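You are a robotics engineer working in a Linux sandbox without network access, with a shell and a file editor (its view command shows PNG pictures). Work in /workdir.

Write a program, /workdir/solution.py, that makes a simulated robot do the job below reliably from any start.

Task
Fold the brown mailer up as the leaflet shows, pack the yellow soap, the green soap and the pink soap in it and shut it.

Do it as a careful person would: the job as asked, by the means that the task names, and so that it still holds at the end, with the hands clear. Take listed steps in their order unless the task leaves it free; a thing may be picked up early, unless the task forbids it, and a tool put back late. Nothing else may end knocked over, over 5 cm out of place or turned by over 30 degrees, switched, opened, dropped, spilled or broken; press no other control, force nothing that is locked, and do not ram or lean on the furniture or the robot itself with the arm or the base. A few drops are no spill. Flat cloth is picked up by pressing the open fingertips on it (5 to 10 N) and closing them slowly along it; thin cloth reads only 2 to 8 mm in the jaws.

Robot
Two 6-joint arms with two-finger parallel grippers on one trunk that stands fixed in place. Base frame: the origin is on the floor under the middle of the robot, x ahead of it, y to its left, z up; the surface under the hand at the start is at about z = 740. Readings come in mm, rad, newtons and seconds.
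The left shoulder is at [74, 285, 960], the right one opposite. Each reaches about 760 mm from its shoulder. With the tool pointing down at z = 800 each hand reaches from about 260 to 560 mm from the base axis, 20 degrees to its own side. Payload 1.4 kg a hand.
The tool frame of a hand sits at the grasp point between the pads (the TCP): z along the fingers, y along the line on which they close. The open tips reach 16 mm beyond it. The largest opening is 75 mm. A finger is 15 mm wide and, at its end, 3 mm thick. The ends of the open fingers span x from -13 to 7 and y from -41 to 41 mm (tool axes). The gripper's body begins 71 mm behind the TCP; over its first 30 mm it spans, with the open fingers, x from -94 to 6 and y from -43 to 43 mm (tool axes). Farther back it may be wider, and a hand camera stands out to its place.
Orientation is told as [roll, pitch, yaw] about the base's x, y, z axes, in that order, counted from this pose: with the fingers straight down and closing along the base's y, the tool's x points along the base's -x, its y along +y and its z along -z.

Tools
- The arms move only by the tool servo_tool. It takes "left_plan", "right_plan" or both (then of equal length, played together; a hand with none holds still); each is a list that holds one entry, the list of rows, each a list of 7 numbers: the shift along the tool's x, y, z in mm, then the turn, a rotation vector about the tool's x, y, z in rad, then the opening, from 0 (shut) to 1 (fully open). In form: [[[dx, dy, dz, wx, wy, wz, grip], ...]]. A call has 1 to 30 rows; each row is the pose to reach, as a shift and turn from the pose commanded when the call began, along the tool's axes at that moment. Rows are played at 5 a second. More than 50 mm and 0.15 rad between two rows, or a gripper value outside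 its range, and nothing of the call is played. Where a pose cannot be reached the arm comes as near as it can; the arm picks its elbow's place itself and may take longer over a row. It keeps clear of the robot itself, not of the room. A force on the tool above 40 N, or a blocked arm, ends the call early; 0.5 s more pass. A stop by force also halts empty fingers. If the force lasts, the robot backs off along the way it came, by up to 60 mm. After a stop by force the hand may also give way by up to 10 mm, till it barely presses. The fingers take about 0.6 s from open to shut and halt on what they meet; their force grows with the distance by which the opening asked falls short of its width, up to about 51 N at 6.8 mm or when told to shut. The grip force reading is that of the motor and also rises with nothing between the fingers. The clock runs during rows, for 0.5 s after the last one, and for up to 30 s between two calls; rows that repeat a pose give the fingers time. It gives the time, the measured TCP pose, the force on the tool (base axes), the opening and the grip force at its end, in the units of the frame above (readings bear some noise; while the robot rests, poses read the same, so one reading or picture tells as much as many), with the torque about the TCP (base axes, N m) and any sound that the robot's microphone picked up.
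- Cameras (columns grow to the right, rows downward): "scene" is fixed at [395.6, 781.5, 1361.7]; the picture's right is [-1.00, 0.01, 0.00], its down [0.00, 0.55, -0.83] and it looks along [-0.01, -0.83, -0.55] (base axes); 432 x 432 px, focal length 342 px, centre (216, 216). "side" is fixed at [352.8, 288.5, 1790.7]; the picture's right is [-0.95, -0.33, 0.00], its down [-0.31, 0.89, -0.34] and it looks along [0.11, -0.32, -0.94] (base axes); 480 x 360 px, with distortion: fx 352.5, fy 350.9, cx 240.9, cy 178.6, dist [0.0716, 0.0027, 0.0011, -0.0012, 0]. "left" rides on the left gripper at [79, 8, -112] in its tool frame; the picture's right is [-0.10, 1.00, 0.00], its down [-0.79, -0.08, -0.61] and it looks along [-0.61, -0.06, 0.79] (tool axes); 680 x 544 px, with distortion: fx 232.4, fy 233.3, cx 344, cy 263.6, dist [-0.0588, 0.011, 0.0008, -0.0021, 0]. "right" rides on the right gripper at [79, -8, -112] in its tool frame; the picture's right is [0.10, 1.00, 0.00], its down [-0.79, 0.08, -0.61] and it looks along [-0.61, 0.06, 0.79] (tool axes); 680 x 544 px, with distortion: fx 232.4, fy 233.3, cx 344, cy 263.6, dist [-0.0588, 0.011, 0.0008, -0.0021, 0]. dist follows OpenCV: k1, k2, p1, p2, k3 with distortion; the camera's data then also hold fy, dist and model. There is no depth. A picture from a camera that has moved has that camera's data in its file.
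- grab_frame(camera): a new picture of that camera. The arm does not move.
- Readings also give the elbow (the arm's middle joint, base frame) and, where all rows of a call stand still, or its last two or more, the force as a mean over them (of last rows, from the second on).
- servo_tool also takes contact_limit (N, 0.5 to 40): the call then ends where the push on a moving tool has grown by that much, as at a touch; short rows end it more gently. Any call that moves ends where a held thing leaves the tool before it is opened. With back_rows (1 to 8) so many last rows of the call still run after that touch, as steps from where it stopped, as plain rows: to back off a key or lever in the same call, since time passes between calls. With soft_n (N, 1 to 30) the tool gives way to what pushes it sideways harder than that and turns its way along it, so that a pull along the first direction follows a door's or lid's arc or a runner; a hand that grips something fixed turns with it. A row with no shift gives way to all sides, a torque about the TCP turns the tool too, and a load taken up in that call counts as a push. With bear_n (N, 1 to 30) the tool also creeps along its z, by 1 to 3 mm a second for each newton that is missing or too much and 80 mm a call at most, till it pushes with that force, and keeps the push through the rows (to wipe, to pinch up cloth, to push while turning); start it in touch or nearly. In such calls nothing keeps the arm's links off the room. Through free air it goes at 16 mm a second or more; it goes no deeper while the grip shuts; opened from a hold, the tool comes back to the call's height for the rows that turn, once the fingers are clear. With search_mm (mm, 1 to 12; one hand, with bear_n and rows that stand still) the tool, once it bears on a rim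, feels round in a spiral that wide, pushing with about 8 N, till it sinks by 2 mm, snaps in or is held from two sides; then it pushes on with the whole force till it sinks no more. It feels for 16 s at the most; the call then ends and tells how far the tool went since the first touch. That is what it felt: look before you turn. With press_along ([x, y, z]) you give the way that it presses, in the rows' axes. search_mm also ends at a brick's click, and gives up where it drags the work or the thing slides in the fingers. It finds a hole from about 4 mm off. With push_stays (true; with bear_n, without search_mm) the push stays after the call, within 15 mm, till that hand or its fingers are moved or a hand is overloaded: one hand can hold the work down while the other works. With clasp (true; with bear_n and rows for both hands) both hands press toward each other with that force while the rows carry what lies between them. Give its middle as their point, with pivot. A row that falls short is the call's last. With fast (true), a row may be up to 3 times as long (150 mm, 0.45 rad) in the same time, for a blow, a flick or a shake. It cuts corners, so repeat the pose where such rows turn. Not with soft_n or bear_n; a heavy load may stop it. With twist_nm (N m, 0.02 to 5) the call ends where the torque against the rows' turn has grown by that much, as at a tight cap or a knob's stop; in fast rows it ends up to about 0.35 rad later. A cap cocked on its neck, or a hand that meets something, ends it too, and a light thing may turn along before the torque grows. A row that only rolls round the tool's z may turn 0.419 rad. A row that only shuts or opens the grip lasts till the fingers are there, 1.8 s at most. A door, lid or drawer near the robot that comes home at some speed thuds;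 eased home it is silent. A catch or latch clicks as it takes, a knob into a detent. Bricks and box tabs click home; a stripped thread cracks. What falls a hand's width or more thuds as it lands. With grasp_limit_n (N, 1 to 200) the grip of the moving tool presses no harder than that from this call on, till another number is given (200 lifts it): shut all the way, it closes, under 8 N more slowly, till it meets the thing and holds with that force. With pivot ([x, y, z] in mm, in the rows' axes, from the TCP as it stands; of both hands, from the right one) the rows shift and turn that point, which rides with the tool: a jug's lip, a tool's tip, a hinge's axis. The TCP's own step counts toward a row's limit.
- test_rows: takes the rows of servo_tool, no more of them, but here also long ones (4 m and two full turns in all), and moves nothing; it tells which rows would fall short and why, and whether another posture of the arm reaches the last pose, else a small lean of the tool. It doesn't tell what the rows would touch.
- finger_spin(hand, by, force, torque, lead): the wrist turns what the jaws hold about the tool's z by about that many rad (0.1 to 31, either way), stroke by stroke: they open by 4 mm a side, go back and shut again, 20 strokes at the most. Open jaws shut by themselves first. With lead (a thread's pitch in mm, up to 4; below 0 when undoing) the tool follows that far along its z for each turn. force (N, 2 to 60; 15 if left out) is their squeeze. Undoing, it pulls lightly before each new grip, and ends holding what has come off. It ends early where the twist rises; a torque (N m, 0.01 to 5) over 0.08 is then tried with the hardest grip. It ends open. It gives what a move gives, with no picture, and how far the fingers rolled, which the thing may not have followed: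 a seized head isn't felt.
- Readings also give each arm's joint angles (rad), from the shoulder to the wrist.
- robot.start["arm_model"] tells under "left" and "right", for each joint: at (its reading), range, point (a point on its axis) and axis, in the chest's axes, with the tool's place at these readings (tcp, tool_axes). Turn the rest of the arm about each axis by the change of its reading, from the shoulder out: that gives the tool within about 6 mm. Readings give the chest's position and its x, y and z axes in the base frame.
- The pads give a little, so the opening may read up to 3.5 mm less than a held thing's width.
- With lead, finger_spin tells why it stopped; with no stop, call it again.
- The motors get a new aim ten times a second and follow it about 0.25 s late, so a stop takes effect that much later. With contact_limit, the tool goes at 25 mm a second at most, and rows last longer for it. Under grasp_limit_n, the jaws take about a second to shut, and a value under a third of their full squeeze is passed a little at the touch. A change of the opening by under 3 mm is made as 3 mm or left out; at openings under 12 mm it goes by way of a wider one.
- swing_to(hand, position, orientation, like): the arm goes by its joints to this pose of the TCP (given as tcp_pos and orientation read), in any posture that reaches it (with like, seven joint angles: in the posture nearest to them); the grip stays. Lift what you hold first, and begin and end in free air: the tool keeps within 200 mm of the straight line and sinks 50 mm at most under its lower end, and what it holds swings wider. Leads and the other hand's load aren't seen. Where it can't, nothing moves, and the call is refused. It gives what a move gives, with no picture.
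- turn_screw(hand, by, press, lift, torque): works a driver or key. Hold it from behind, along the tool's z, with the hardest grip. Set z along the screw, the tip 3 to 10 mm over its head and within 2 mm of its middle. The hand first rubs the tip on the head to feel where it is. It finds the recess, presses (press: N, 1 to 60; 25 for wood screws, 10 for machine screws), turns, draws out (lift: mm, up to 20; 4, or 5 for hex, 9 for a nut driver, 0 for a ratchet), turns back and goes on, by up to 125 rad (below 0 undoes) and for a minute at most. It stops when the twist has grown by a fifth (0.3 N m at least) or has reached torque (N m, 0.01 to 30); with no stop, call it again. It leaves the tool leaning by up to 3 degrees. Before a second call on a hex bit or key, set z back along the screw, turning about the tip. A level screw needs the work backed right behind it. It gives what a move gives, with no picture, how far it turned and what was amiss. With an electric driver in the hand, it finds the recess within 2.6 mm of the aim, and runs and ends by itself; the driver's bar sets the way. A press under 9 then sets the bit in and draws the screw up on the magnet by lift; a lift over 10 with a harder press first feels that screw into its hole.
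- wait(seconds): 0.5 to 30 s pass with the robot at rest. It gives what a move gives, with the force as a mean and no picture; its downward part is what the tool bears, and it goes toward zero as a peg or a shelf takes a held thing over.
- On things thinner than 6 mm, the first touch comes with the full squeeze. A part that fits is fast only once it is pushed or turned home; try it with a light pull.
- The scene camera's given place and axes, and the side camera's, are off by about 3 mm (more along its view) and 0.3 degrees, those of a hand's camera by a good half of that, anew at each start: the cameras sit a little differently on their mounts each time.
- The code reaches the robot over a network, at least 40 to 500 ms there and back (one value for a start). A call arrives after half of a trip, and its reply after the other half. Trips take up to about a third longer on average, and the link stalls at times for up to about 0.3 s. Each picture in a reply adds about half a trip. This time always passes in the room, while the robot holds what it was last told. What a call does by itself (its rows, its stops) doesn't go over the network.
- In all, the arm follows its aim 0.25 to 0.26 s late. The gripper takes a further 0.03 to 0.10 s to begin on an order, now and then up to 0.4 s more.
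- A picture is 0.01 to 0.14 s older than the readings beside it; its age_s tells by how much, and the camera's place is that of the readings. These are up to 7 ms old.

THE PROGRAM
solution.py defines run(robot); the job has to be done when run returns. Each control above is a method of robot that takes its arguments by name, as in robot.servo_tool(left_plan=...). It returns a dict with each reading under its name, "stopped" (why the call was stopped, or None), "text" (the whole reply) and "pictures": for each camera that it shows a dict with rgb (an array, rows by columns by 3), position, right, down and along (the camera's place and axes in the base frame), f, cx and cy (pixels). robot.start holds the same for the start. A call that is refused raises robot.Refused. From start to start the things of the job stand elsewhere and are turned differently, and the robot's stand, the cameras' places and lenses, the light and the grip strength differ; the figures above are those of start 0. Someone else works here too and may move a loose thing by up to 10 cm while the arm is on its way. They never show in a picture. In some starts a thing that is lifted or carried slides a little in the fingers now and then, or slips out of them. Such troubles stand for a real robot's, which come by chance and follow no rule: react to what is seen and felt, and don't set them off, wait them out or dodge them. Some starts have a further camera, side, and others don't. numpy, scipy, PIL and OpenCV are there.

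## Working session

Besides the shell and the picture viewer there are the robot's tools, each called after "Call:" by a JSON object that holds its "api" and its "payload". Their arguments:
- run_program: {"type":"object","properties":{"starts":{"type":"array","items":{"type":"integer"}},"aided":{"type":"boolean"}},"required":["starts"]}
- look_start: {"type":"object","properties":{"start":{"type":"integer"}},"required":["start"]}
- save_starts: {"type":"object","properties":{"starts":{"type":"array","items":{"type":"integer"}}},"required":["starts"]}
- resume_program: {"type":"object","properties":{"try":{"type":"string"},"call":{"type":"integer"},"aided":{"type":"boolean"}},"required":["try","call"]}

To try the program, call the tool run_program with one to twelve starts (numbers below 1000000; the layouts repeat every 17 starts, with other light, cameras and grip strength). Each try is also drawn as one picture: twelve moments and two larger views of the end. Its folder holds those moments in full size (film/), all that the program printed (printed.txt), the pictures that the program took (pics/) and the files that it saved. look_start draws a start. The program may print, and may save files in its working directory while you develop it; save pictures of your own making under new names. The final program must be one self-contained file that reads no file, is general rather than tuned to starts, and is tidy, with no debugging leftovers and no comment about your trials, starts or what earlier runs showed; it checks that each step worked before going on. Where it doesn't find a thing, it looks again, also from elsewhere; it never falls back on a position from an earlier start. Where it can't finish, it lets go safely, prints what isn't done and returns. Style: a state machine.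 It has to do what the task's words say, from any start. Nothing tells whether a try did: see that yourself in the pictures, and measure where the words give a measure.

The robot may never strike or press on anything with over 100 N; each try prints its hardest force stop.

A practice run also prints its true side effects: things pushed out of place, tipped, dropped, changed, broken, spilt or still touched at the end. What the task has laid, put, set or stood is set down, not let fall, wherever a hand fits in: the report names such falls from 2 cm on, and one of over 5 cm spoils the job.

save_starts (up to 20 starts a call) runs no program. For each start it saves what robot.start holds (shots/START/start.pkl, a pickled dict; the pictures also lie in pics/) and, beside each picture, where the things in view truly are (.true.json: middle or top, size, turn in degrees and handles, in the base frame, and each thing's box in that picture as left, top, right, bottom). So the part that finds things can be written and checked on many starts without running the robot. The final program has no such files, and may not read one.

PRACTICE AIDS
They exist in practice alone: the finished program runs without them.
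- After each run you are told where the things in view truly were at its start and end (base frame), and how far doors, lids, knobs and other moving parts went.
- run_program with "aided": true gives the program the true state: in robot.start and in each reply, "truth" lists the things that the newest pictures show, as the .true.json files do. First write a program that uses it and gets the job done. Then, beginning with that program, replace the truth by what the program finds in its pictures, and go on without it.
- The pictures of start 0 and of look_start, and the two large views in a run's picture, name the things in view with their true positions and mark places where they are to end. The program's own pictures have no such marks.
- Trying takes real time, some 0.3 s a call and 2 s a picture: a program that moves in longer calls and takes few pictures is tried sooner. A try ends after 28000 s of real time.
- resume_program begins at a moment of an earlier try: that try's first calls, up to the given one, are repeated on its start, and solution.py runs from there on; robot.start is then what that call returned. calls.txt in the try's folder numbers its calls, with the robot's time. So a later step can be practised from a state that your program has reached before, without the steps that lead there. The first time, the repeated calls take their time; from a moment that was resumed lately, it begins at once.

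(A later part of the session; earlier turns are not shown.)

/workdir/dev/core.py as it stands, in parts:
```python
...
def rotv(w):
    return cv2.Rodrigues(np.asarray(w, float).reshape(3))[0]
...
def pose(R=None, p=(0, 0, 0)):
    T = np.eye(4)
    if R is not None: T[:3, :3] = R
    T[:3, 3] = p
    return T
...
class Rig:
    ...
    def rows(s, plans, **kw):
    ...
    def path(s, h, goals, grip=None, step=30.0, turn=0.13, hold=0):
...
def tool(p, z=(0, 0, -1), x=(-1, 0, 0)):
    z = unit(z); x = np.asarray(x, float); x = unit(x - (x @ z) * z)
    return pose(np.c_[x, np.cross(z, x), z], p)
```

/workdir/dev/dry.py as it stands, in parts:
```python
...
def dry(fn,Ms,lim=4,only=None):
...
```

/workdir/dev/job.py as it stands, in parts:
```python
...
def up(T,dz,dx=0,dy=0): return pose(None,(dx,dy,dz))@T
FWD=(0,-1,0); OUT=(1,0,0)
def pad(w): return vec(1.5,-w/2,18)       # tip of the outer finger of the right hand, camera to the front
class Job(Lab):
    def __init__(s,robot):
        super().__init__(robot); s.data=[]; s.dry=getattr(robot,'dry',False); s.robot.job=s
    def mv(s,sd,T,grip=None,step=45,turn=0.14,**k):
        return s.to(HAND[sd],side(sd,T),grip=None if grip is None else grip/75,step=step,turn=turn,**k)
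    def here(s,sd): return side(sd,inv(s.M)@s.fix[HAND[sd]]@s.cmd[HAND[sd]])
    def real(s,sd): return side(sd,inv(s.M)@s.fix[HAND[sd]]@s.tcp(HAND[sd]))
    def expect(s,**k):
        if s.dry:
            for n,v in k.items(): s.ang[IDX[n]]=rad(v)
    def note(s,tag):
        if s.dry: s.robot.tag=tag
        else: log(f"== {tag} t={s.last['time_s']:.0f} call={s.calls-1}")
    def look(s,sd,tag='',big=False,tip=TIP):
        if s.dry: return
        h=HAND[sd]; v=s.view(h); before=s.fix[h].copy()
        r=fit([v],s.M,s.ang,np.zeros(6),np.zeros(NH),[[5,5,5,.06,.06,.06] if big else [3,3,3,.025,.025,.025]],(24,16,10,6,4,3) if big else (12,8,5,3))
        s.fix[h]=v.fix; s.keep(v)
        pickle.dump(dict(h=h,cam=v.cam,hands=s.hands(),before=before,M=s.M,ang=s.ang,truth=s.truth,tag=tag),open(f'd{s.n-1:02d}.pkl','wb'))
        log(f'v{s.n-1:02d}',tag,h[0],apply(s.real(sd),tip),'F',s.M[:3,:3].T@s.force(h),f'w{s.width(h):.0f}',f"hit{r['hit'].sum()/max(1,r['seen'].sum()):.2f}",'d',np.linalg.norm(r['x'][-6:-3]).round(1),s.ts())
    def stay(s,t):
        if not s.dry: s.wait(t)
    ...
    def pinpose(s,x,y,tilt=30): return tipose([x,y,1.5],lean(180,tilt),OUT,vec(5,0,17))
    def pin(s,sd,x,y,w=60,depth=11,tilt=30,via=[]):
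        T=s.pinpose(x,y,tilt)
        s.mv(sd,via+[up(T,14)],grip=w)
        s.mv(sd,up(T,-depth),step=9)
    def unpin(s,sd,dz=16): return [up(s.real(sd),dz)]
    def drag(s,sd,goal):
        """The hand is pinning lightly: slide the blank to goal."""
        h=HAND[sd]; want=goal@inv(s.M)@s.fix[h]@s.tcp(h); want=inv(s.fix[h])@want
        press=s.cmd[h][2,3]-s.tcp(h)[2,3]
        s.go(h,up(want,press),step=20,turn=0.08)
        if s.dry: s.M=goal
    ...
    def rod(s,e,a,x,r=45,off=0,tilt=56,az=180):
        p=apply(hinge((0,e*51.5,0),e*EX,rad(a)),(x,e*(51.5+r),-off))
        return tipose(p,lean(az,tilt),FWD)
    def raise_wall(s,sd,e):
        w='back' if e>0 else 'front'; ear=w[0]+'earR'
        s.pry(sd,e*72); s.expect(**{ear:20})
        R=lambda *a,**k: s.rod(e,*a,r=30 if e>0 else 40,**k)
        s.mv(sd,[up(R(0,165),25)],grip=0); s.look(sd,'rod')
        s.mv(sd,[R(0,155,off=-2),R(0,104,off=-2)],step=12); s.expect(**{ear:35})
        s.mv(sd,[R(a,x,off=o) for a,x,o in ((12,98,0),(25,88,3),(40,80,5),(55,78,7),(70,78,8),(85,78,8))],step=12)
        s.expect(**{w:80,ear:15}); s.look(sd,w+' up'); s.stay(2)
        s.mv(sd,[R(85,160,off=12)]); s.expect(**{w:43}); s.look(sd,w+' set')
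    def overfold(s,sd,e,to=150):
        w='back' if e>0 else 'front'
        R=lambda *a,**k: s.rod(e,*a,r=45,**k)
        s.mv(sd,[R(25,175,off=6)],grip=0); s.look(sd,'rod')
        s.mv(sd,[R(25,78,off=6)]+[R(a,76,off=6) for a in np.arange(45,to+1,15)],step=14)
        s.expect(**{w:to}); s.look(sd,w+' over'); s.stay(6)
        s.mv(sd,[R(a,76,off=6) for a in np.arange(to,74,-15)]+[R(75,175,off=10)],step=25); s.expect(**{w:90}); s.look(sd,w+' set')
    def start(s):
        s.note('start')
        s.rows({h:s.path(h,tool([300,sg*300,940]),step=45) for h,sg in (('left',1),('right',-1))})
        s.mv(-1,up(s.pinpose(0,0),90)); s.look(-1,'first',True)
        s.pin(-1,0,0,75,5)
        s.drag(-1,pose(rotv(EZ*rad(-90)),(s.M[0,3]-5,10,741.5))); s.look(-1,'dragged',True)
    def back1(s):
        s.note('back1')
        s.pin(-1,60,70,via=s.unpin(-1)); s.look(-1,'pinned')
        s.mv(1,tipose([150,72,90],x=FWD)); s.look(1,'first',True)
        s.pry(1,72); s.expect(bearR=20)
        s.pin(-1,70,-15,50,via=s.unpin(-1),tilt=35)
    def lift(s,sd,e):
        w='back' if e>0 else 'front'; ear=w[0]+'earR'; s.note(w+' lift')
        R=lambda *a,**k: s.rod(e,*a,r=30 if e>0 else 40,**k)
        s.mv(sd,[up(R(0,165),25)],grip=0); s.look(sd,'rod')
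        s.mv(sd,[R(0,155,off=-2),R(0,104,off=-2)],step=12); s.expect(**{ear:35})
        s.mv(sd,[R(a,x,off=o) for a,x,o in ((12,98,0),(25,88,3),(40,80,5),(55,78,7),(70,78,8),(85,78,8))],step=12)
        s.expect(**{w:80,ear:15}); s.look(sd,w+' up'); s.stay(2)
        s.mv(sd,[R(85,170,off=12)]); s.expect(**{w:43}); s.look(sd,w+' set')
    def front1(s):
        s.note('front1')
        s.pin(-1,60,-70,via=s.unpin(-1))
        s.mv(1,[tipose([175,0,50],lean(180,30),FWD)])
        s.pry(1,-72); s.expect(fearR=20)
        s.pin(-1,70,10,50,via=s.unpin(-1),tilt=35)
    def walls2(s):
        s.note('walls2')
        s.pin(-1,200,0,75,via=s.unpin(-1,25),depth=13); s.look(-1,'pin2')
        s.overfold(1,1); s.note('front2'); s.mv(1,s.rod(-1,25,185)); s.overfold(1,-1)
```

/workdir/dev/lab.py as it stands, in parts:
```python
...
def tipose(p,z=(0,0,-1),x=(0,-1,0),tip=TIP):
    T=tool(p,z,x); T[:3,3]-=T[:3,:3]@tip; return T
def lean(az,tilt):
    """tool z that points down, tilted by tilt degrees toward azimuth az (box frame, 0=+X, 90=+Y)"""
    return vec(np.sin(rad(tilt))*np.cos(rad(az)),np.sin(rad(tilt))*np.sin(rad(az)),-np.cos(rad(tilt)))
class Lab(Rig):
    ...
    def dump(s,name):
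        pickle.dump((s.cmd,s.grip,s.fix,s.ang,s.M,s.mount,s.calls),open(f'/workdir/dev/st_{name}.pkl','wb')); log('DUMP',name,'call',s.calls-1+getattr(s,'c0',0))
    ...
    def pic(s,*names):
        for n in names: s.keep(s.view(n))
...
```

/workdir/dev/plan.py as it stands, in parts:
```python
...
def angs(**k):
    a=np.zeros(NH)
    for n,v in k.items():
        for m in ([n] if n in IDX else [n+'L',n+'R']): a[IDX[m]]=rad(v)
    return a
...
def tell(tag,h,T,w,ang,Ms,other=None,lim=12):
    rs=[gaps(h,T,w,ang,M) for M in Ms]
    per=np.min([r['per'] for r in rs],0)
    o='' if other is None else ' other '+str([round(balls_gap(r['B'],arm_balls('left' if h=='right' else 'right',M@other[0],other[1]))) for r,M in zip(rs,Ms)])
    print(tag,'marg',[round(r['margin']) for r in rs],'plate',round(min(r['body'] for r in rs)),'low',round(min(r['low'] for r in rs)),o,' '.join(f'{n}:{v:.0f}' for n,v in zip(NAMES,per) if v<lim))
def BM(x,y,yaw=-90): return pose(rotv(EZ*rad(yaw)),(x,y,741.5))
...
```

```bash
cd /workdir; cat dev/plan.py; cat dev/dry.py; cat dev/t5.py; cat dev/last.sh; cat dev/show.py; cat solution.py; cat tools.py
```

```text
from lab import *
import functools
def _grid():
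    g=np.stack(np.meshgrid(np.arange(-240,240,3.),np.arange(-120,276,3.)),-1).reshape(-1,2); g=np.c_[g,np.zeros(len(g))]
    k=panel_at(g); ok=k!=255
    return np.vstack([g[ok],RIM_P]),np.r_[k[ok],RIM_PANEL]
GP,GK=_grid()
@functools.lru_cache(200)
def planes(w): return [np.unique(ConvexHull(p).equations.round(4),axis=0) for p in hand_parts(w)[:-1]+[np.array([(a,b,c) for a in (-20,75) for b in (-7,7) for c in (-126,-112)],float)]]
def angs(**k):
    a=np.zeros(NH)
    for n,v in k.items():
        for m in ([n] if n in IDX else [n+'L',n+'R']): a[IDX[m]]=rad(v)
    return a
def card_points(ang):
    F=frames(np.eye(4),ang); G=F[GK]
    return np.einsum('nij,nj->ni',G[:,:3,:3],GP)+G[:,:3,3]
def gaps(h,T,w,ang,M,tipfree=0):
    """clearance per panel of hand+arm at box-frame pose T; table; plate; joint margin"""
    P=card_points(ang); Q=apply(inv(T),P); w=round(w)
    d=np.min([(Q@e[:,:3].T+e[:,3]).max(1) for e in planes(w)[(1 if tipfree else 0):4]+planes(w)[(5 if tipfree else 4):]],0)
    B=arm_balls(h,M@T,w); q,m=arm_ik(h,M@T)
    low=min(apply(T,p)[:,2].min() for i,p in enumerate(hand_parts(w)[:-1]) if i not in (0,4))+1.5
    if B is not None:
        b=B[[1,15,16,17,18,19,20,21]].copy(); b[:,:3]=apply(inv(M),b[:,:3])
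        d=np.minimum(d,(np.linalg.norm(P[:,None]-b[:,:3],axis=2)-b[:,3]).min(1))
        low=min(low,(b[:,2]-b[:,3]).min()+1.5)
    per=np.full(NH,999.); np.minimum.at(per,GK,d-1.5)
    return dict(per=per,low=low,body=body_gap(B),margin=deg(m),B=B,q=q)
def tell(tag,h,T,w,ang,Ms,other=None,lim=12):
    rs=[gaps(h,T,w,ang,M) for M in Ms]
    per=np.min([r['per'] for r in rs],0)
    o='' if other is None else ' other '+str([round(balls_gap(r['B'],arm_balls('left' if h=='right' else 'right',M@other[0],other[1]))) for r,M in zip(rs,Ms)])
    print(tag,'marg',[round(r['margin']) for r in rs],'plate',round(min(r['body'] for r in rs)),'low',round(min(r['low'] for r in rs)),o,' '.join(f'{n}:{v:.0f}' for n,v in zip(NAMES,per) if v<lim))
def BM(x,y,yaw=-90): return pose(rotv(EZ*rad(yaw)),(x,y,741.5))
def draw(ang,hands,eye=(250,-450,420),at=(0,0,60),f=800,size=(520,420),M=None):
    eye=vec(*eye); al=unit(vec(*at)-eye); r=unit(np.cross(al,EZ)); c=Cam(dict(position=eye,right=r,down=np.cross(al,r),along=al,f=f,cx=size[0]/2,cy=size[1]/2))
    img=np.full((size[1],size[0],3),(90,130,170),np.uint8); zb=np.full(img.shape[:2],1e9)
    uu,vv=np.meshgrid(np.arange(size[0]),np.arange(size[1])); D=np.stack([(uu-c.c[0])/f,(vv-c.c[1])/f,np.ones(uu.shape)],-1)@c.R.T
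    def poly(P,col):
        n=np.cross(P[1]-P[0],P[2]-P[0]); 
        if np.linalg.norm(n)<1e-6: return
        n=unit(n); m=np.zeros(zb.shape,np.uint8); cv2.fillPoly(m,[c.project(P).round().astype(np.int32)],1); k=m>0
        z=((P[0]-eye)@n)/(D[k]@n+1e-9); ok=z<zb[k]; idx=tuple(a[ok] for a in np.nonzero(k))
        zb[idx]=z[ok]; img[idx]=np.array(col)*(0.55+0.45*abs(n@unit((.3,-.5,.8))))
    for G,p in zip(frames(np.eye(4),ang),POLY): poly(apply(G,p),(235,185,130))
    for T,w in hands:
        for p in hand_parts(w):
            for s in ConvexHull(p).simplices: poly(apply(T,p[s]),(110,110,115))
    return img
def show(ims,cols=3):
    import sys; sys.path.insert(0,'/workdir'); import tools; tools.save('/workdir/tmp/m.png',tools.montage(ims,min(cols,len(ims))))
from plan import *
import dbg,lab,job,collections
class Fake:
    dry=True
    class Refused(Exception): pass
    def __init__(s,M):
        s.T={'left':tool([273,30,985]),'right':tool([338,-204,953])}; s.w={h:75 for h in SIDES}; s.M=M; s.t=0; s.tag=''; s.rep=collections.OrderedDict(); s.start=s.reply(); s.frames=[]; s.n=0
    def reply(s):
        r=dict(text='',stopped=None,time_s=s.t)
        for h in SIDES: r.update({h+'_tcp_pos':s.T[h][:3,3],h+'_orientation':to_rpy(s.T[h][:3,:3]),h+'_gripper_width':s.w[h],h+'_wrist_force':np.zeros(3),h+'_grip_force':0})
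        return r
    def wait(s,seconds): s.t+=seconds; return s.reply()
    def servo_tool(s,left_plan=None,right_plan=None,**k):
        P={h:p[0] for h,p in (('left',left_plan),('right',right_plan)) if p}; T0=dict(s.T); n=len(next(iter(P.values()))); s.n+=1
        worst={}
        for i in range(n):
            for h,p in P.items(): s.T[h]=T0[h]@pose(rotv(p[i][3:6]),p[i][:3]); s.w[h]=p[i][6]*75
            if i%2 and i<n-1: continue
            M=s.job.M
            for h in P:
                r=gaps(h,inv(M)@s.T[h],s.w[h],s.job.ang,M,tipfree=1); o='left' if h=='right' else 'right'
                vals=dict(marg=r['margin'],plate=r['body'],low=r['low'],other=balls_gap(r['B'],arm_balls(o,s.T[o],s.w[o])),**dict(zip(NAMES,r['per'])))
                for k_,v in vals.items(): worst[k_]=min(worst.get(k_,999),v)
        s.rep[(s.n,s.tag,''.join(h[0] for h in P))]=worst; s.t+=n*.2+.7
        s.frames.append((s.n,s.job.ang.copy(),[(inv(s.job.M)@s.T[h],s.w[h]) for h in SIDES]))
        return s.reply()
def dry(fn,Ms,lim=4,only=None):
    lab.log=job.log=lambda *a:None
    reps=[]
    for M in Ms:
        f=Fake(M); g=job.Job(f); g.M=M; fn(g); reps.append(f.rep)
    for key in reps[0]:
        if only and key[1] not in only: continue
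        out=[]
        for k in reps[0][key]:
            v=[r[key][k] for r in reps if key in r]
            if min(v)<(8 if k in('marg','plate','low','other') else lim): out.append(f"{k}:{[round(x) for x in v] if k in ('marg','plate','other') else round(min(v))}")
        if out: print(*key,' '.join(out))
    print('time',f.t,'calls',f.n)
    return f
from dry import *
def fn(g): g.start(); g.back1(); g.lift(1,1); g.M=BM(max(355,g.M[0,3]),10); g.front1(); g.lift(1,-1); g.walls2()
dry(fn,[BM(270,0,-115),BM(370,0,-105),BM(425,60,-90)])
#!/bin/bash
d=$(ls -d /workdir/runs/* | tail -1); echo $d; cat $d/log.txt; tail -n 12 $d/printed.txt
import sys; sys.path.insert(0,'/workdir')
from tools import *
a=sys.argv[1:]
d=sorted(glob.glob('/workdir/runs/*'))[-1]
if a and a[0].startswith('r'): d=glob.glob(f'/workdir/runs/{a.pop(0)[1:]}*')[0]
fs=sorted(glob.glob(d+'/v*.png'))
if a: fs=[fs[int(i)] for i in a]
ims=[load(f) for f in fs]
ims=[i[:400,40:640] if i.shape[0]==544 else (i[16:416] if i.shape[0]==432 else i) for i in ims]
for f,i in zip(fs,ims): cv2.putText(i,f[-7:-4],(4,16),0,.6,(255,255,0),2)
save('/workdir/tmp/m.png',montage(ims,min(3,len(ims))))
import sys; sys.path.insert(0,'/workdir/dev')
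import exp
def run(robot): exp.run(robot)
import json,glob,pickle,numpy as np,cv2
from PIL import Image
def montage(imgs,cols,scale=1.0):
    h=max(i.shape[0] for i in imgs);w=max(i.shape[1] for i in imgs)
    rows=(len(imgs)+cols-1)//cols
    M=np.zeros((rows*h,cols*w,3),np.uint8)
    for k,i in enumerate(imgs):
        M[(k//cols)*h:(k//cols)*h+i.shape[0],(k%cols)*w:(k%cols)*w+i.shape[1]]=i[...,:3]
    if scale!=1: M=cv2.resize(M,None,fx=scale,fy=scale,interpolation=cv2.INTER_AREA if scale<1 else cv2.INTER_CUBIC)
    return M
def save(p,i): Image.fromarray(i).save(p)
def load(p): return np.array(Image.open(p).convert('RGB'))
def start(s): return pickle.load(open(f'/workdir/shots/{s}/start.pkl','rb'))
def truth(s):
    T={}
    for f in glob.glob(f'/workdir/shots/{s}/pics/*.true.json'):
        for t in json.load(open(f))['things']: T[t['name']]=t
    return T
```

View /workdir/start0/pics/000_scene.png

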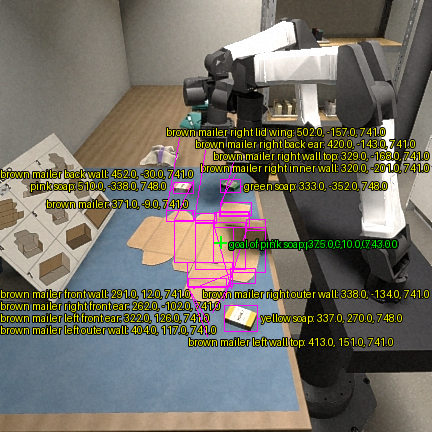

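```bash
cd /workdir/dev; cat > t7.py <<'E'
from plan import *
from job import *
class J(Job):
    def __init__(s): pass
g=J(); Ms=[BM(355,10),BM(425,40)]
for wall in (43,50):
  for r,a,off in ((30,30,5),(30,36,5),(38,33,5),(24,33,5)):
    print('wall',wall,'r,a',r,a)
    for x in (150,130,110,90,80):
        tell(f'  x{x}','right',g.rod(1,a+wall-43,x,r=r,off=off),0,angs(back=wall,bearR=15,front=43,fearR=15),Ms)
E
python3 t7.py
```

```text
wall 43 r,a 30 30
  x150 marg [32, 32] plate 182 low 23  
  x130 marg [32, 33] plate 182 low 23  bearR:5
  x110 marg [33, 33] plate 182 low 23  back:10 bearR:-4 wingR:10
  x90 marg [33, 34] plate 182 low 23  back:0 bearR:-8 wingR:-4
  x80 marg [33, 34] plate 182 low 23  back:-3 bearR:-8 wingR:-9
wall 43 r,a 30 36
  x150 marg [32, 32] plate 181 low 26  bearR:12
  x130 marg [32, 33] plate 181 low 26  bearR:3
  x110 marg [33, 33] plate 181 low 26  back:10 bearR:-5 wingR:10
  x90 marg [33, 34] plate 181 low 26  back:-1 bearR:-7 wingR:-4
  x80 marg [33, 34] plate 181 low 26  back:-3 bearR:-8 wingR:-10
wall 43 r,a 38 33
  x150 marg [32, 32] plate 188 low 29  
  x130 marg [32, 33] plate 188 low 29  bearR:5
  x110 marg [33, 33] plate 188 low 29  back:10 bearR:-2 wingR:9
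  x90 marg [33, 34] plate 188 low 29  back:1 bearR:-6 wingR:-6
  x80 marg [33, 34] plate 188 low 29  back:-3 bearR:-7 wingR:-12
wall 43 r,a 24 33
  x150 marg [32, 32] plate 177 low 21  bearR:12
  x130 marg [32, 33] plate 177 low 21  bearR:4
  x110 marg [33, 33] plate 177 low 21  back:11 bearR:-7 wingR:10
  x90 marg [33, 34] plate 177 low 21  back:-1 bearR:-9 wingR:-4
  x80 marg [33, 34] plate 177 low 21  back:-4 bearR:-9 wingR:-9
wall 50 r,a 30 30
  x150 marg [32, 32] plate 181 low 26  
  x130 marg [32, 33] plate 181 low 26  bearR:6
  x110 marg [33, 33] plate 181 low 26  back:11 bearR:-2 wingR:10
  x90 marg [33, 34] plate 181 low 26  back:1 bearR:-8 wingR:-3
  x80 marg [33, 34] plate 181 low 26  back:-3 bearR:-9 wingR:-9
wall 50 r,a 30 36
  x150 marg [32, 32] plate 179 low 29  bearR:11
  x130 marg [32, 33] plate 179 low 29  bearR:4
  x110 marg [33, 33] plate 179 low 29  back:11 bearR:-3 wingR:10
  x90 marg [33, 34] plate 179 low 29  back:-0 bearR:-7 wingR:-4
  x80 marg [33, 34] plate 179 low 29  back:-3 bearR:-8 wingR:-9
wall 50 r,a 38 33
  x150 marg [32, 32] plate 185 low 33  
  x130 marg [32, 33] plate 185 low 33  bearR:6
  x110 marg [33, 33] plate 185 low 33  back:11 bearR:0 wingR:10
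  x90 marg [33, 34] plate 185 low 33  back:1 bearR:-6 wingR:-4
  x80 marg [33, 34] plate 185 low 33  back:-4 bearR:-7 wingR:-10
wall 50 r,a 24 33
  x150 marg [32, 32] plate 175 low 24  
  x130 marg [32, 33] plate 175 low 24  bearR:4
  x110 marg [33, 33] plate 175 low 24  back:11 bearR:-5 wingR:11
  x90 marg [33, 34] plate 175 low 24  back:-1 bearR:-9 wingR:-2
  x80 marg [33, 34] plate 175 low 24  back:-4 bearR:-9 wingR:-9
```

```bash
cd /workdir/dev; python3 - <<'E'
import re
s=open('job.py').read()
a=s.index("    def raise_wall"); b=s.index("    def start(s):")
s=s[:a]+'''    def overfold(s,sd,e,to=146,via=[]):
        w='back' if e>0 else 'front'; s.note(w+' over')
        R=lambda a,x,r=45,off=6: s.rod(e,a,x,r=r,off=off)
        s.mv(sd,via+[R(28,170,34)],grip=0); s.look(sd,'rod')
        s.mv(sd,[R(28,110,34),R(33,84,34),R(55,80,36),R(75,78,40)]+[R(a,76) for a in np.linspace(95,to,5)],step=14)
        s.expect(**{w:to}); s.look(sd,w+' over'); s.stay(5)
        s.mv(sd,[R(a,76) for a in np.arange(to,74,-15)]+[R(72,180,off=10)],step=25); s.expect(**{w:88}); s.look(sd,w+' set')
'''+s[b:]
s=s.replace('''    def front1(s):
''','''    def outward(s):
        s.note('outward')
        if s.M[0,3]<350:
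            s.mv(-1,up(s.here(-1),6))
            s.drag(-1,pose(rotv(EZ*rad(-90)),(358,10,741.5))); s.look(-1,'dragged',True)
    def front1(s):
''')
s=s.replace("s.overfold(1,1); s.note('front2'); s.mv(1,s.rod(-1,25,185)); s.overfold(1,-1)","s.overfold(1,1,via=[s.rod(1,0,195,r=-60,off=-35),s.rod(1,28,195,34)]); s.overfold(1,-1,via=[s.rod(1,40,195),s.rod(-1,28,195,34)])")
open('job.py','w').write(s)
E
cat > t5.py <<'E'
from dry import *
def fn(g): g.start(); g.back1(); g.lift(1,1); g.outward(); g.front1(); g.lift(1,-1); g.walls2()
dry(fn,[BM(370,0,-105),BM(425,60,-90)])
E
python3 t5.py
cat > exp.py <<'E'
from job import *
def run(robot):
    g=Job(robot)
    g.start(); g.back1(); g.lift(1,1); g.outward(); g.dump('a'); g.front1(); g.lift(1,-1); g.dump('b'); g.walls2(); g.dump('c')
    g.pic('scene','side')
E
```

```text
16 back lift r bearR:-4
17 back lift r bearR:-4
18 back lift r bearR:4
29 front lift r fearR:-4
30 front lift r fearR:-6
31 front lift r fearR:0
35 back over r bearR:-8 wingR:-10
38 front over r fearR:-11 bearR:1 wingR:-11
39 front over r bearR:1 wingR:-11
time 73.69999999999997 calls 39
```

```bash
cd /workdir/dev; python3 - <<'E'
s=open('job.py').read()
s=s.replace("R=lambda a,x,r=45,off=6: s.rod(e,a,x,r=r,off=off)","R=lambda a,x,r=45,off=6: s.rod(e,a,x,r=r,off=off,az=180 if e>0 else np.interp(a,[50,130],[180,150]))")
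open('job.py','w').write(s)
E
python3 t5.py
```

```text
16 back lift r bearR:-4
17 back lift r bearR:-4
18 back lift r bearR:4
29 front lift r fearR:-4
30 front lift r fearR:-6
31 front lift r fearR:0
35 back over r bearR:-8 wingR:-10
38 front over r fearR:-11
time 73.49999999999999 calls 39
```

Call:
{"api": "run_program", "payload": {"starts": [0], "aided": true}}

```text
start 0: the program ran to its end; ended at 63 s after 41 calls; force stops 0; side effects: order box left inner is still touched; picture: runs/025_start0/film.png
truly, at the start (base frame, mm): brown mailer middle [371.0, -9.0, 741.0], turned -105.0 degrees; yellow soap middle [337.0, 270.0, 748.0], turned -115.0 degrees; brown mailer inside top [375.0, -10.0, 743.0], turned -105.0 degrees; green soap middle [333.0, -352.0, 748.0], turned -125.0 degrees; pink soap middle [510.0, -338.0, 748.0], turned -106.0 degrees; brown mailer right inner wall middle [320.0, -201.0, 741.0], turned to -0.0 degrees (shut 90.0, open 0.0); brown mailer right wall top middle [329.0, -168.0, 741.0], turned to -0.0 degrees (shut 90.0, open 0.0); brown mailer right outer wall middle [338.0, -134.0, 741.0], turned to -0.0 degrees (shut 90.0, open 0.0); brown mailer right back ear middle [420.0, -143.0, 741.0], turned to 0.0 degrees (shut 90.0, open 0.0); brown mailer front wall middle [291.0, 12.0, 741.0], turned to 0.0 degrees (shut 90.0, open 0.0); brown mailer right front ear middle [262.0, -102.0, 741.0], turned to -0.0 degrees (shut 90.0, open 0.0); brown mailer left front ear middle [322.0, 126.0, 741.0], turned to -0.0 degrees (shut 90.0, open 0.0); brown mailer right lid wing middle [502.0, -157.0, 741.0], turned to 0.0 degrees (shut 90.0, open 0.0); brown mailer left outer wall middle [404.0, 117.0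, 741.0], turned to -0.0 degrees (shut 90.0, open 0.0); brown mailer back wall middle [452.0, -30.0, 741.0], turned to -0.0 degrees (shut 90.0, open 0.0); brown mailer left wall top middle [413.0, 151.0, 741.0], turned to -0.0 degrees (shut 90.0, open 0.0)
truly, at the end (base frame, mm): brown mailer middle [345.0, -12.0, 742.0], turned -111.0 degrees; yellow soap middle [337.0, 270.0, 748.0], turned -115.0 degrees; brown mailer inside top [349.0, -13.0, 743.0], turned -111.0 degrees; green soap middle [333.0, -352.0, 748.0], turned -125.0 degrees; pink soap middle [510.0, -338.0, 748.0], turned -106.0 degrees; brown mailer left inner wall middle [415.0, 174.0, 741.0], turned to 0.3 degrees (shut 90.0, open 0.0); brown mailer right inner wall middle [275.0, -198.0, 744.0], turned to 1.3 degrees (shut 90.0, open 0.0); brown mailer left wall top middle [403.0, 143.0, 741.0], turned to -0.3 degrees (shut 90.0, open 0.0); brown mailer right wall top middle [287.0, -166.0, 742.0], turned to 1.2 degrees (shut 90.0, open 0.0); brown mailer left outer wall middle [391.0, 110.0, 742.0], turned to -0.0 degrees (shut 90.0, open 0.0); brown mailer right outer wall middle [299.0, -133.0, 742.0], turned to 0.6 degrees (shut 90.0, open 0.0); brown mailer right back ear middle [381.0, -149.0, 751.0], turned to 23.9 degrees (shut 90.0, open 0.0); brown mailer left back ear middle [463.0, 70.0, 742.0], turned to 1.4 degrees (shut 90.0, open 0.0); brown mailer left front ear middle [310.0, 127.0, 742.0], turned to 1.4 degrees (shut 90.0, open 0.0); brown mailer right front ear middle [227.0, -93.0, 743.0], turned to 4.7 degrees (shut 90.0, open 0.0); brown mailer right lid wing middle [460.0, -173.0, 742.0], turned to 1.3 degrees (shut 90.0, open 0.0)
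truly, parts that move: brown mailer right inner wall turns from 90 (shut) to 0 (open) degrees: -0 at the start, -0 to 1.3 on the way, 1.3 at the end; brown mailer right wall top turns from 90 (shut) to 0 (open) degrees: -0 at the start, -0 to 1.2 on the way, 1.2 at the end; brown mailer right outer wall turns from 90 (shut) to 0 (open) degrees: -0 at the start, -0.3 to 0.6 on the way, 0.6 at the end; brown mailer right back ear turns from 90 (shut) to 0 (open) degrees: 0 at the start, 0 to 51.4 on the way, 23.9 at the end; brown mailer front wall turns from 90 (shut) to 0 (open) degrees: 0 at the start, 0 to 0.1 on the way, 0 at the end; brown mailer right front ear turns from 90 (shut) to 0 (open) degrees: -0 at the start, -0 to 4.7 on the way, 4.7 at the end; brown mailer left front ear turns from 90 (shut) to 0 (open) degrees: -0 at the start, -0 to 3.9 on the way, 1.4 at the end; brown mailer right lid wing turns from 90 (shut) to 0 (open) degrees: 0 at the start, 0 to 1.4 on the way, 1.3 at the end
```

```bash
cd /workdir; dev/last.sh
```

```text
/workdir/runs/025_start0
DUMP a call 18
   > right hand out of reach, approached as far as the arm can: row 4 (row 4: the arm would meet the robot's body; short by 5.0 mm and 0.052 rad)
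   > right hand out of reach, approached as far as the arm can: row 1 (row 1: the arm would meet the robot's body; short by 11.0 mm and 0.122 rad)
   > right hand out of reach, approached as far as the arm can: row 1 (row 1: the arm would meet the robot's body; short by 11.0 mm and 0.07 rad)
   > right hand out of reach, approached as far as the arm can: row 1 (row 1: the arm would meet the robot's body; short by 10.0 mm and 0.122 rad)
DUMP b call 31
   > right hand out of reach, approached as far as the arm can: row 3 (row 3: the arm would meet the robot's body; short by 25.0 mm and 0.0 rad)
   > right hand out of reach, approached as far as the arm can: row 1 (row 1: the arm would meet the robot's body; short by 14.0 mm and 0.0 rad)
  unreachable right [194.9 -75.6  49.9] (None, -1.0)
   > right hand out of reach, approached as far as the arm can: row 1 (row 1: the arm would meet the robot's body; short by 22.0 mm and 0.07 rad)
DUMP c call 39
```

```bash
cd /workdir/dev; sed -i "s/s.dry=getattr(robot,'dry',False); s.robot.job=s/s.dry=type(robot).__name__=='Fake'\n        if s.dry: robot.job=s/" job.py; sed -n 10,14p job.py; python3 t5.py | tail -1
```

```text
class Job(Lab):
    def __init__(s,robot):
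        super().__init__(robot); s.data=[]; s.dry=type(robot).__name__=='Fake'
        if s.dry: robot.job=s
    def mv(s,sd,T,grip=None,step=45,turn=0.14,**k):
time 73.49999999999999 calls 39
```

Call:
{"api": "run_program", "payload": {"starts": [0], "aided": true}}

```text
start 0: the program ran to its end; ended at 81 s after 66 calls; force stops 0; side effects: order box left inner is still touched; picture: runs/026_start0/film.png
truly, at the start (base frame, mm): brown mailer middle [371.0, -9.0, 741.0], turned -105.0 degrees; yellow soap middle [337.0, 270.0, 748.0], turned -115.0 degrees; brown mailer inside top [375.0, -10.0, 743.0], turned -105.0 degrees; green soap middle [333.0, -352.0, 748.0], turned -125.0 degrees; pink soap middle [510.0, -338.0, 748.0], turned -106.0 degrees; brown mailer right inner wall middle [320.0, -201.0, 741.0], turned to -0.0 degrees (shut 90.0, open 0.0); brown mailer right wall top middle [329.0, -168.0, 741.0], turned to -0.0 degrees (shut 90.0, open 0.0); brown mailer right outer wall middle [338.0, -134.0, 741.0], turned to -0.0 degrees (shut 90.0, open 0.0); brown mailer right back ear middle [420.0, -143.0, 741.0], turned to 0.0 degrees (shut 90.0, open 0.0); brown mailer front wall middle [291.0, 12.0, 741.0], turned to 0.0 degrees (shut 90.0, open 0.0); brown mailer right front ear middle [262.0, -102.0, 741.0], turned to -0.0 degrees (shut 90.0, open 0.0); brown mailer left front ear middle [322.0, 126.0, 741.0], turned to -0.0 degrees (shut 90.0, open 0.0); brown mailer right lid wing middle [502.0, -157.0, 741.0], turned to 0.0 degrees (shut 90.0, open 0.0); brown mailer left outer wall middle [404.0, 117.0, 741.0], turned to -0.0 degrees (shut 90.0, open 0.0); brown mailer back wall middle [452.0, -30.0, 741.0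], turned to -0.0 degrees (shut 90.0, open 0.0); brown mailer left wall top middle [413.0, 151.0, 741.0], turned to -0.0 degrees (shut 90.0, open 0.0)
truly, at the end (base frame, mm): brown mailer middle [378.0, -15.0, 742.0], turned -105.0 degrees; yellow soap middle [337.0, 270.0, 748.0], turned -115.0 degrees; brown mailer inside top [382.0, -16.0, 743.0], turned -105.0 degrees; green soap middle [333.0, -352.0, 748.0], turned -125.0 degrees; pink soap middle [510.0, -338.0, 748.0], turned -106.0 degrees; brown mailer left inner wall middle [431.0, 177.0, 741.0], turned to 0.1 degrees (shut 90.0, open 0.0); brown mailer left wall top middle [422.0, 144.0, 741.0], turned to -0.1 degrees (shut 90.0, open 0.0); brown mailer right front ear middle [269.0, -107.0, 746.0], turned to 10.9 degrees (shut 90.0, open 0.0); brown mailer left outer wall middle [413.0, 110.0, 742.0], turned to -0.0 degrees (shut 90.0, open 0.0); brown mailer right wall top middle [335.0, -174.0, 742.0], turned to -0.1 degrees (shut 90.0, open 0.0); brown mailer right outer wall middle [344.0, -141.0, 742.0], turned to 0.2 degrees (shut 90.0, open 0.0); brown mailer right inner wall middle [326.0, -207.0, 742.0], turned to -0.0 degrees (shut 90.0, open 0.0); brown mailer left front ear middle [331.0, 120.0, 742.0], turned to 1.3 degrees (shut 90.0, open 0.0); brown mailer left back ear middle [488.0, 77.0, 742.0], turned to 1.3 degrees (shut 90.0, open 0.0); brown mailer front wall middle [299.0, 7.0, 742.0], turned to 0.0 degrees (shut 90.0, open 0.0); brown mailer right back ear middle [427.0, -147.0, 752.0], turned to 28.4 degrees (shut 90.0, open 0.0)
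truly, parts that move: brown mailer right inner wall turns from 90 (shut) to 0 (open) degrees: -0 at the start, -0 to -0 on the way, -0 at the end; brown mailer right wall top turns from 90 (shut) to 0 (open) degrees: -0 at the start, -0.1 to -0 on the way, -0.1 at the end; brown mailer right outer wall turns from 90 (shut) to 0 (open) degrees: -0 at the start, -0 to 0.6 on the way, 0.2 at the end; brown mailer right back ear turns from 90 (shut) to 0 (open) degrees: 0 at the start, 0 to 55.2 on the way, 28.4 at the end; brown mailer front wall turns from 90 (shut) to 0 (open) degrees: 0 at the start, 0 to 0.1 on the way, 0 at the end; brown mailer right front ear turns from 90 (shut) to 0 (open) degrees: -0 at the start, -0 to 10.9 on the way, 10.9 at the end; brown mailer left front ear turns from 90 (shut) to 0 (open) degrees: -0 at the start, -0 to 1.3 on the way, 1.3 at the end; brown mailer right lid wing turns from 90 (shut) to 0 (open) degrees: 0 at the start, 0 to 0 on the way, 0 at the end
```

```bash
cd /workdir; dev/last.sh
```

```text
/workdir/runs/026_start0
== start t=0 call=0
  mount left [  75.4    6.7 -109.5] 0.81
v00 first l [-1.1  2.4 93.3] F [-1.8 -4.6 -0.2] w75 hit0.86 d 1.8 box [371.0, -9.0, 741.0] yaw -105.0 tilt 0
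v01 dragged l [ 8.7 -2.9  4.3] F [0.4 5.2 4.7] w75 hit0.83 d 3.3 box [371.0, -9.0, 741.0] yaw -105.0 tilt 0
== back1 t=10 call=7
v02 pinned l [60.2 66.7  3.2] F [-4.6 -6.2 19.6] w60 hit0.82 d 3.4 box [373.0, -9.0, 742.0] yaw -105.0 tilt 0
  mount right [  81.8   -7.2 -114.6] 0.73
v03 first r [151.4  70.1  94. ] F [ 0.8 -2.   0.3] w75 hit0.95 d 2.2 box [373.0, -9.0, 742.0] yaw -105.0 tilt 0
v04 pry r [152.9  66.7  28. ] F [ 0.1 -1.1  1.1] w30 hit0.91 d 2.4 box [373.0, -9.0, 742.0] yaw -105.0 tilt 0
v05 pried r [121.2  69.5  32. ] F [ 0.1  0.5 -1.8] w30 hit0.91 d 4.4 box [373.0, -9.0, 742.0] yaw -105.0 tilt 0 bearR=11
== back lift t=26 call=20
v06 rod r [166.3  79.7  20.1] F [-0.1 -1.3  2. ] w0 hit0.88 d 2.9 box [372.0, -9.0, 741.0] yaw -105.0 tilt 0 bearR=11
v07 back up r [97.2 75.6  0.2] F [ 8.9  7.5 -6.2] w0 hit0.76 d 6.3 box [373.0, -9.0, 744.0] yaw -104.0 tilt 1 back=6 fearL=1 bearL=1 outerL=1 bearR=55
v08 back set r [166.6  68.9  30.1] F [ 0.5  0.  -2.9] w0 hit0.88 d 5.3 box [373.0, -10.0, 741.0] yaw -104.0 tilt 0 fearL=1 bearL=1 outerL=1 bearR=28 outerR=1
== outward t=36 call=28
DUMP a call 28
== front1 t=36 call=28
v09 pry r [145.4 -69.9  22.9] F [ 2.6 -1.2  1.1] w30 hit0.89 d 3.1 box [375.0, -11.0, 742.0] yaw -105.0 tilt 0 fearL=1 bearL=1 outerL=1 bearR=28
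v10 pried r [115.5 -70.9  33.6] F [ 0.5  0.3 -2.1] w30 hit0.86 d 1.3 box [375.0, -12.0, 742.0] yaw -105.0 tilt 0 fearL=1 bearL=1 outerL=1 fearR=11 bearR=28
== front lift t=51 call=39
   > right hand out of reach, approached as far as the arm can: row 4 (row 4: the arm would meet the robot's body; short by 7.0 mm and 0.087 rad)
v11 rod r [147.7 -84.4  29.8] F [ 0.2 -0.3  2.6] w0 hit0.87 d 2.0 box [375.0, -12.0, 741.0] yaw -105.0 tilt 0 fearL=1 bearL=1 outerL=1 fearR=11
   > right hand out of reach, approached as far as the arm can: row 1 (row 1: the arm would meet the robot's body; short by 12.0 mm and 0.122 rad)
   > right hand out of reach, approached as far as the arm can: row 1 (row 1: the arm would meet the robot's body; short by 10.0 mm and 0.07 rad)
v12 front up r [145.9 -83.1  30.2] F [0.8 0.6 1.1] w0 hit0.87 d 1.4 box [375.0, -12.0, 741.0] yaw -105.0 tilt 0 fearL=1 bearL=1 outerL=1 fearR=11
   > right hand out of reach, approached as far as the arm can: row 1 (row 1: the arm would meet the robot's body; short by 11.0 mm and 0.122 rad)
v13 front set r [146.  -83.6  30.2] F [ 0.7 -0.4  1.9] w0 hit0.87 d 0.4 box [375.0, -12.0, 741.0] yaw -105.0 tilt 0 fearL=1 bearL=1 outerL=1 fearR=11
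DUMP b call 47
== walls2 t=58 call=47
v14 pin2 l [191.5 -11.8   3.4] F [-3.4 -4.3 18.4] w74 hit0.82 d 10.2 box [378.0, -15.0, 742.0] yaw -105.0 tilt 0 fearL=1 bearL=1 fearR=11 bearR=28
== back over t=61 call=50
   > right hand out of reach, approached as far as the arm can: row 1 (row 1: the arm would meet the robot's body; short by 32.0 mm and 0.122 rad)
v15 rod r [144.5 -86.8  29.9] F [-0.1  0.5  2. ] w0 hit0.85 d 1.0 box [378.0, -15.0, 742.0] yaw -105.0 tilt 0 fearL=1 bearL=1 fearR=11 bearR=28
   > right hand out of reach, approached as far as the arm can: row 1 (row 1: the arm would meet the robot's body; short by 14.0 mm and 0.035 rad)
v16 back over r [144.5 -86.8  29.9] F [0.2 0.1 2. ] w0 hit0.86 d 0.1 box [378.0, -15.0, 742.0] yaw -105.0 tilt 0 fearL=1 bearL=1 fearR=11 bearR=28
   > right hand out of reach, approached as far as the arm can: row 1 (row 1: the arm would meet the robot's body; short by 25.0 mm and 0.07 rad)
v17 back set r [144.5 -87.   29.8] F [ 0.2 -0.3  2. ] w0 hit0.84 d 0.1 box [378.0, -15.0, 742.0] yaw -105.0 tilt 0 fearL=1 bearL=1 fearR=11 bearR=28
== front over t=70 call=57
   > right hand out of reach, approached as far as the arm can: row 1 (row 1: the arm would meet the robot's body; short by 36.0 mm and 0.07 rad)
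v18 rod r [144.5 -87.1  29.8] F [0.5 0.2 1.5] w0 hit0.85 d 0.1 box [378.0, -15.0, 742.0] yaw -105.0 tilt 0 fearL=1 bearL=1 fearR=11 bearR=28
   > right hand out of reach, approached as far as the arm can: row 1 (row 1: the arm would meet the robot's body; short by 13.0 mm and 0.122 rad)
v19 front over r [144.4 -87.1  29.8] F [-1.1  0.2  0.6] w0 hit0.85 d 0.1 box [378.0, -15.0, 742.0] yaw -105.0 tilt 0 fearL=1 bearL=1 fearR=11 bearR=28
   > right hand out of reach, approached as far as the arm can: row 1 (row 1: the arm would meet the robot's body; short by 23.0 mm and 0.14 rad)
v20 front set r [144.4 -87.3  29.7] F [ 1.3 -0.2  1.2] w0 hit0.86 d 0.1 box [378.0, -15.0, 742.0] yaw -105.0 tilt 0 fearL=1 bearL=1 fearR=11 bearR=28
DUMP c call 64
```

```bash
cd /workdir; python3 dev/show.py 5 6 7 8 10 11; cat runs/026_start0/calls.txt | sed -n 1,32p | cut -c1-150
```

```text
1 2.2 s servo_tool
2 5.7 s servo_tool
3 5.8 s grab_frame
4 7.2 s servo_tool
5 8.4 s servo_tool
6 9.8 s servo_tool
7 9.8 s grab_frame
8 11.4 s servo_tool
9 12.6 s servo_tool
10 12.7 s grab_frame
11 14.6 s servo_tool
12 14.7 s grab_frame
13 16.0 s servo_tool
14 16.1 s grab_frame
15 18.8 s servo_tool
16 22.0 s servo_tool
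17 22.1 s grab_frame
18 23.3 s servo_tool
19 24.5 s servo_tool
20 25.7 s servo_tool
21 27.5 s servo_tool
22 27.6 s grab_frame
23 29.9 s servo_tool
24 31.7 s servo_tool
25 31.8 s grab_frame
26 34.7 s wait
27 35.7 s servo_tool
28 35.8 s grab_frame
29 37.3 s servo_tool
30 38.5 s servo_tool
31 39.9 s servo_tool
32 41.2 s servo_tool
```

View /workdir/tmp/m.png

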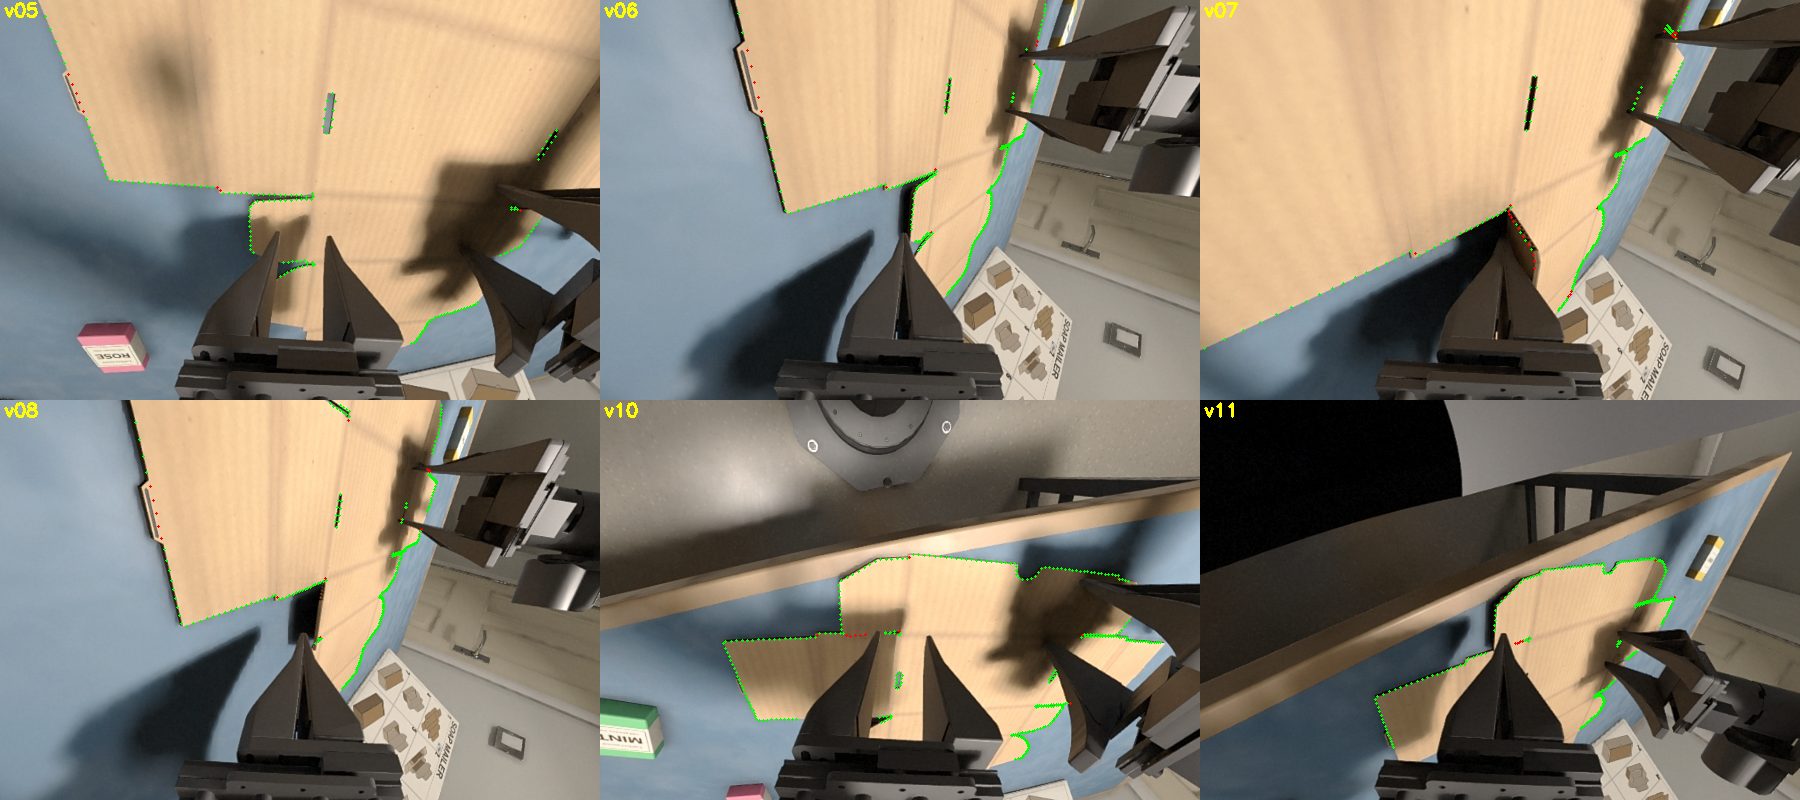

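```bash
cd /workdir/dev; cat > exp.py <<'E'
from job import *
def run(robot):
    s=Job(robot)
    s.rows({h:s.path(h,tool([300,sg*300,940]),step=45) for h,sg in (('left',1),('right',-1))})
    s.mv(-1,up(s.pinpose(0,0),90)); s.look(-1,'first',True)
    s.mv(-1,up(s.pinpose(0,0),14),grip=75); s.look(-1,'near')
    s.mv(-1,up(s.pinpose(0,0),-8),step=9); s.look(-1,'pinned')
    goal=pose(rotv(EZ*rad(-90)),(360,10,741.5))
    for i in range(3):
        h='left'; D=inv(s.fix[h])@goal@inv(s.M)@s.fix[h]; D[2,3]=0
        s.go(h,D@s.cmd[h],step=15,turn=.07); s.look(-1,'dragged',True)
    s.pin(-1,30,60,via=s.unpin(-1)); s.look(-1,'pinned')
    s.mv(1,tipose([150,80,90],x=FWD)); s.look(1,'first',True)
    P=lambda x,z: tipose([x,78,z],lean(180,10),FWD,pad(30))
    s.mv(1,P(148,25),grip=30); s.look(1,'pry',tip=pad(30))
    s.mv(1,[P(147,4),P(147,-4),P(124,-4)],step=7); s.look(1,'push',tip=pad(30))
    for A in ([5,10,15],[20,25,30],[35,40,45],[50,55,60]):
        s.mv(1,[P(95+28*np.cos(rad(a)),44*np.sin(rad(a))-1) for a in A],step=8); s.look(1,'arc',tip=pad(30))
    s.mv(1,up(s.real(1),8,22))
    s.pin(-1,0,0,50,via=s.unpin(-1),tilt=35); s.look(-1,'pinned'); s.dump('a')
    R=lambda a,x,off=0,r=50,az=150: s.rod(1,a,x,r=r,off=off,az=az)
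    s.mv(1,[up(R(0,165),25)],grip=0); s.look(1,'rod')
    s.mv(1,[R(0,155,-2),R(0,106,-2)],step=12); s.look(1,'in')
    for a,x in ((10,102),(20,100),(25,90),(30,82),(45,80)):
        s.mv(1,R(a,x),step=8); s.look(1,f'a{a} x{x}')
    for a,az in ((60,160),(75,170),(90,180)):
        s.mv(1,R(a,80,4,45,az),step=8); s.look(1,f'a{a}')
    s.pic('scene','side')
E
cat > t5.py <<'E'
from dry import *
import exp
def fn(g):
    exp.Job=lambda r:g; g.pic=g.dump=lambda *a:None; exp.run(g.robot)
dry(fn,[BM(360,10,-90)])
E
python3 t5.py
```

```text
time 40.30000000000002 calls 29
```

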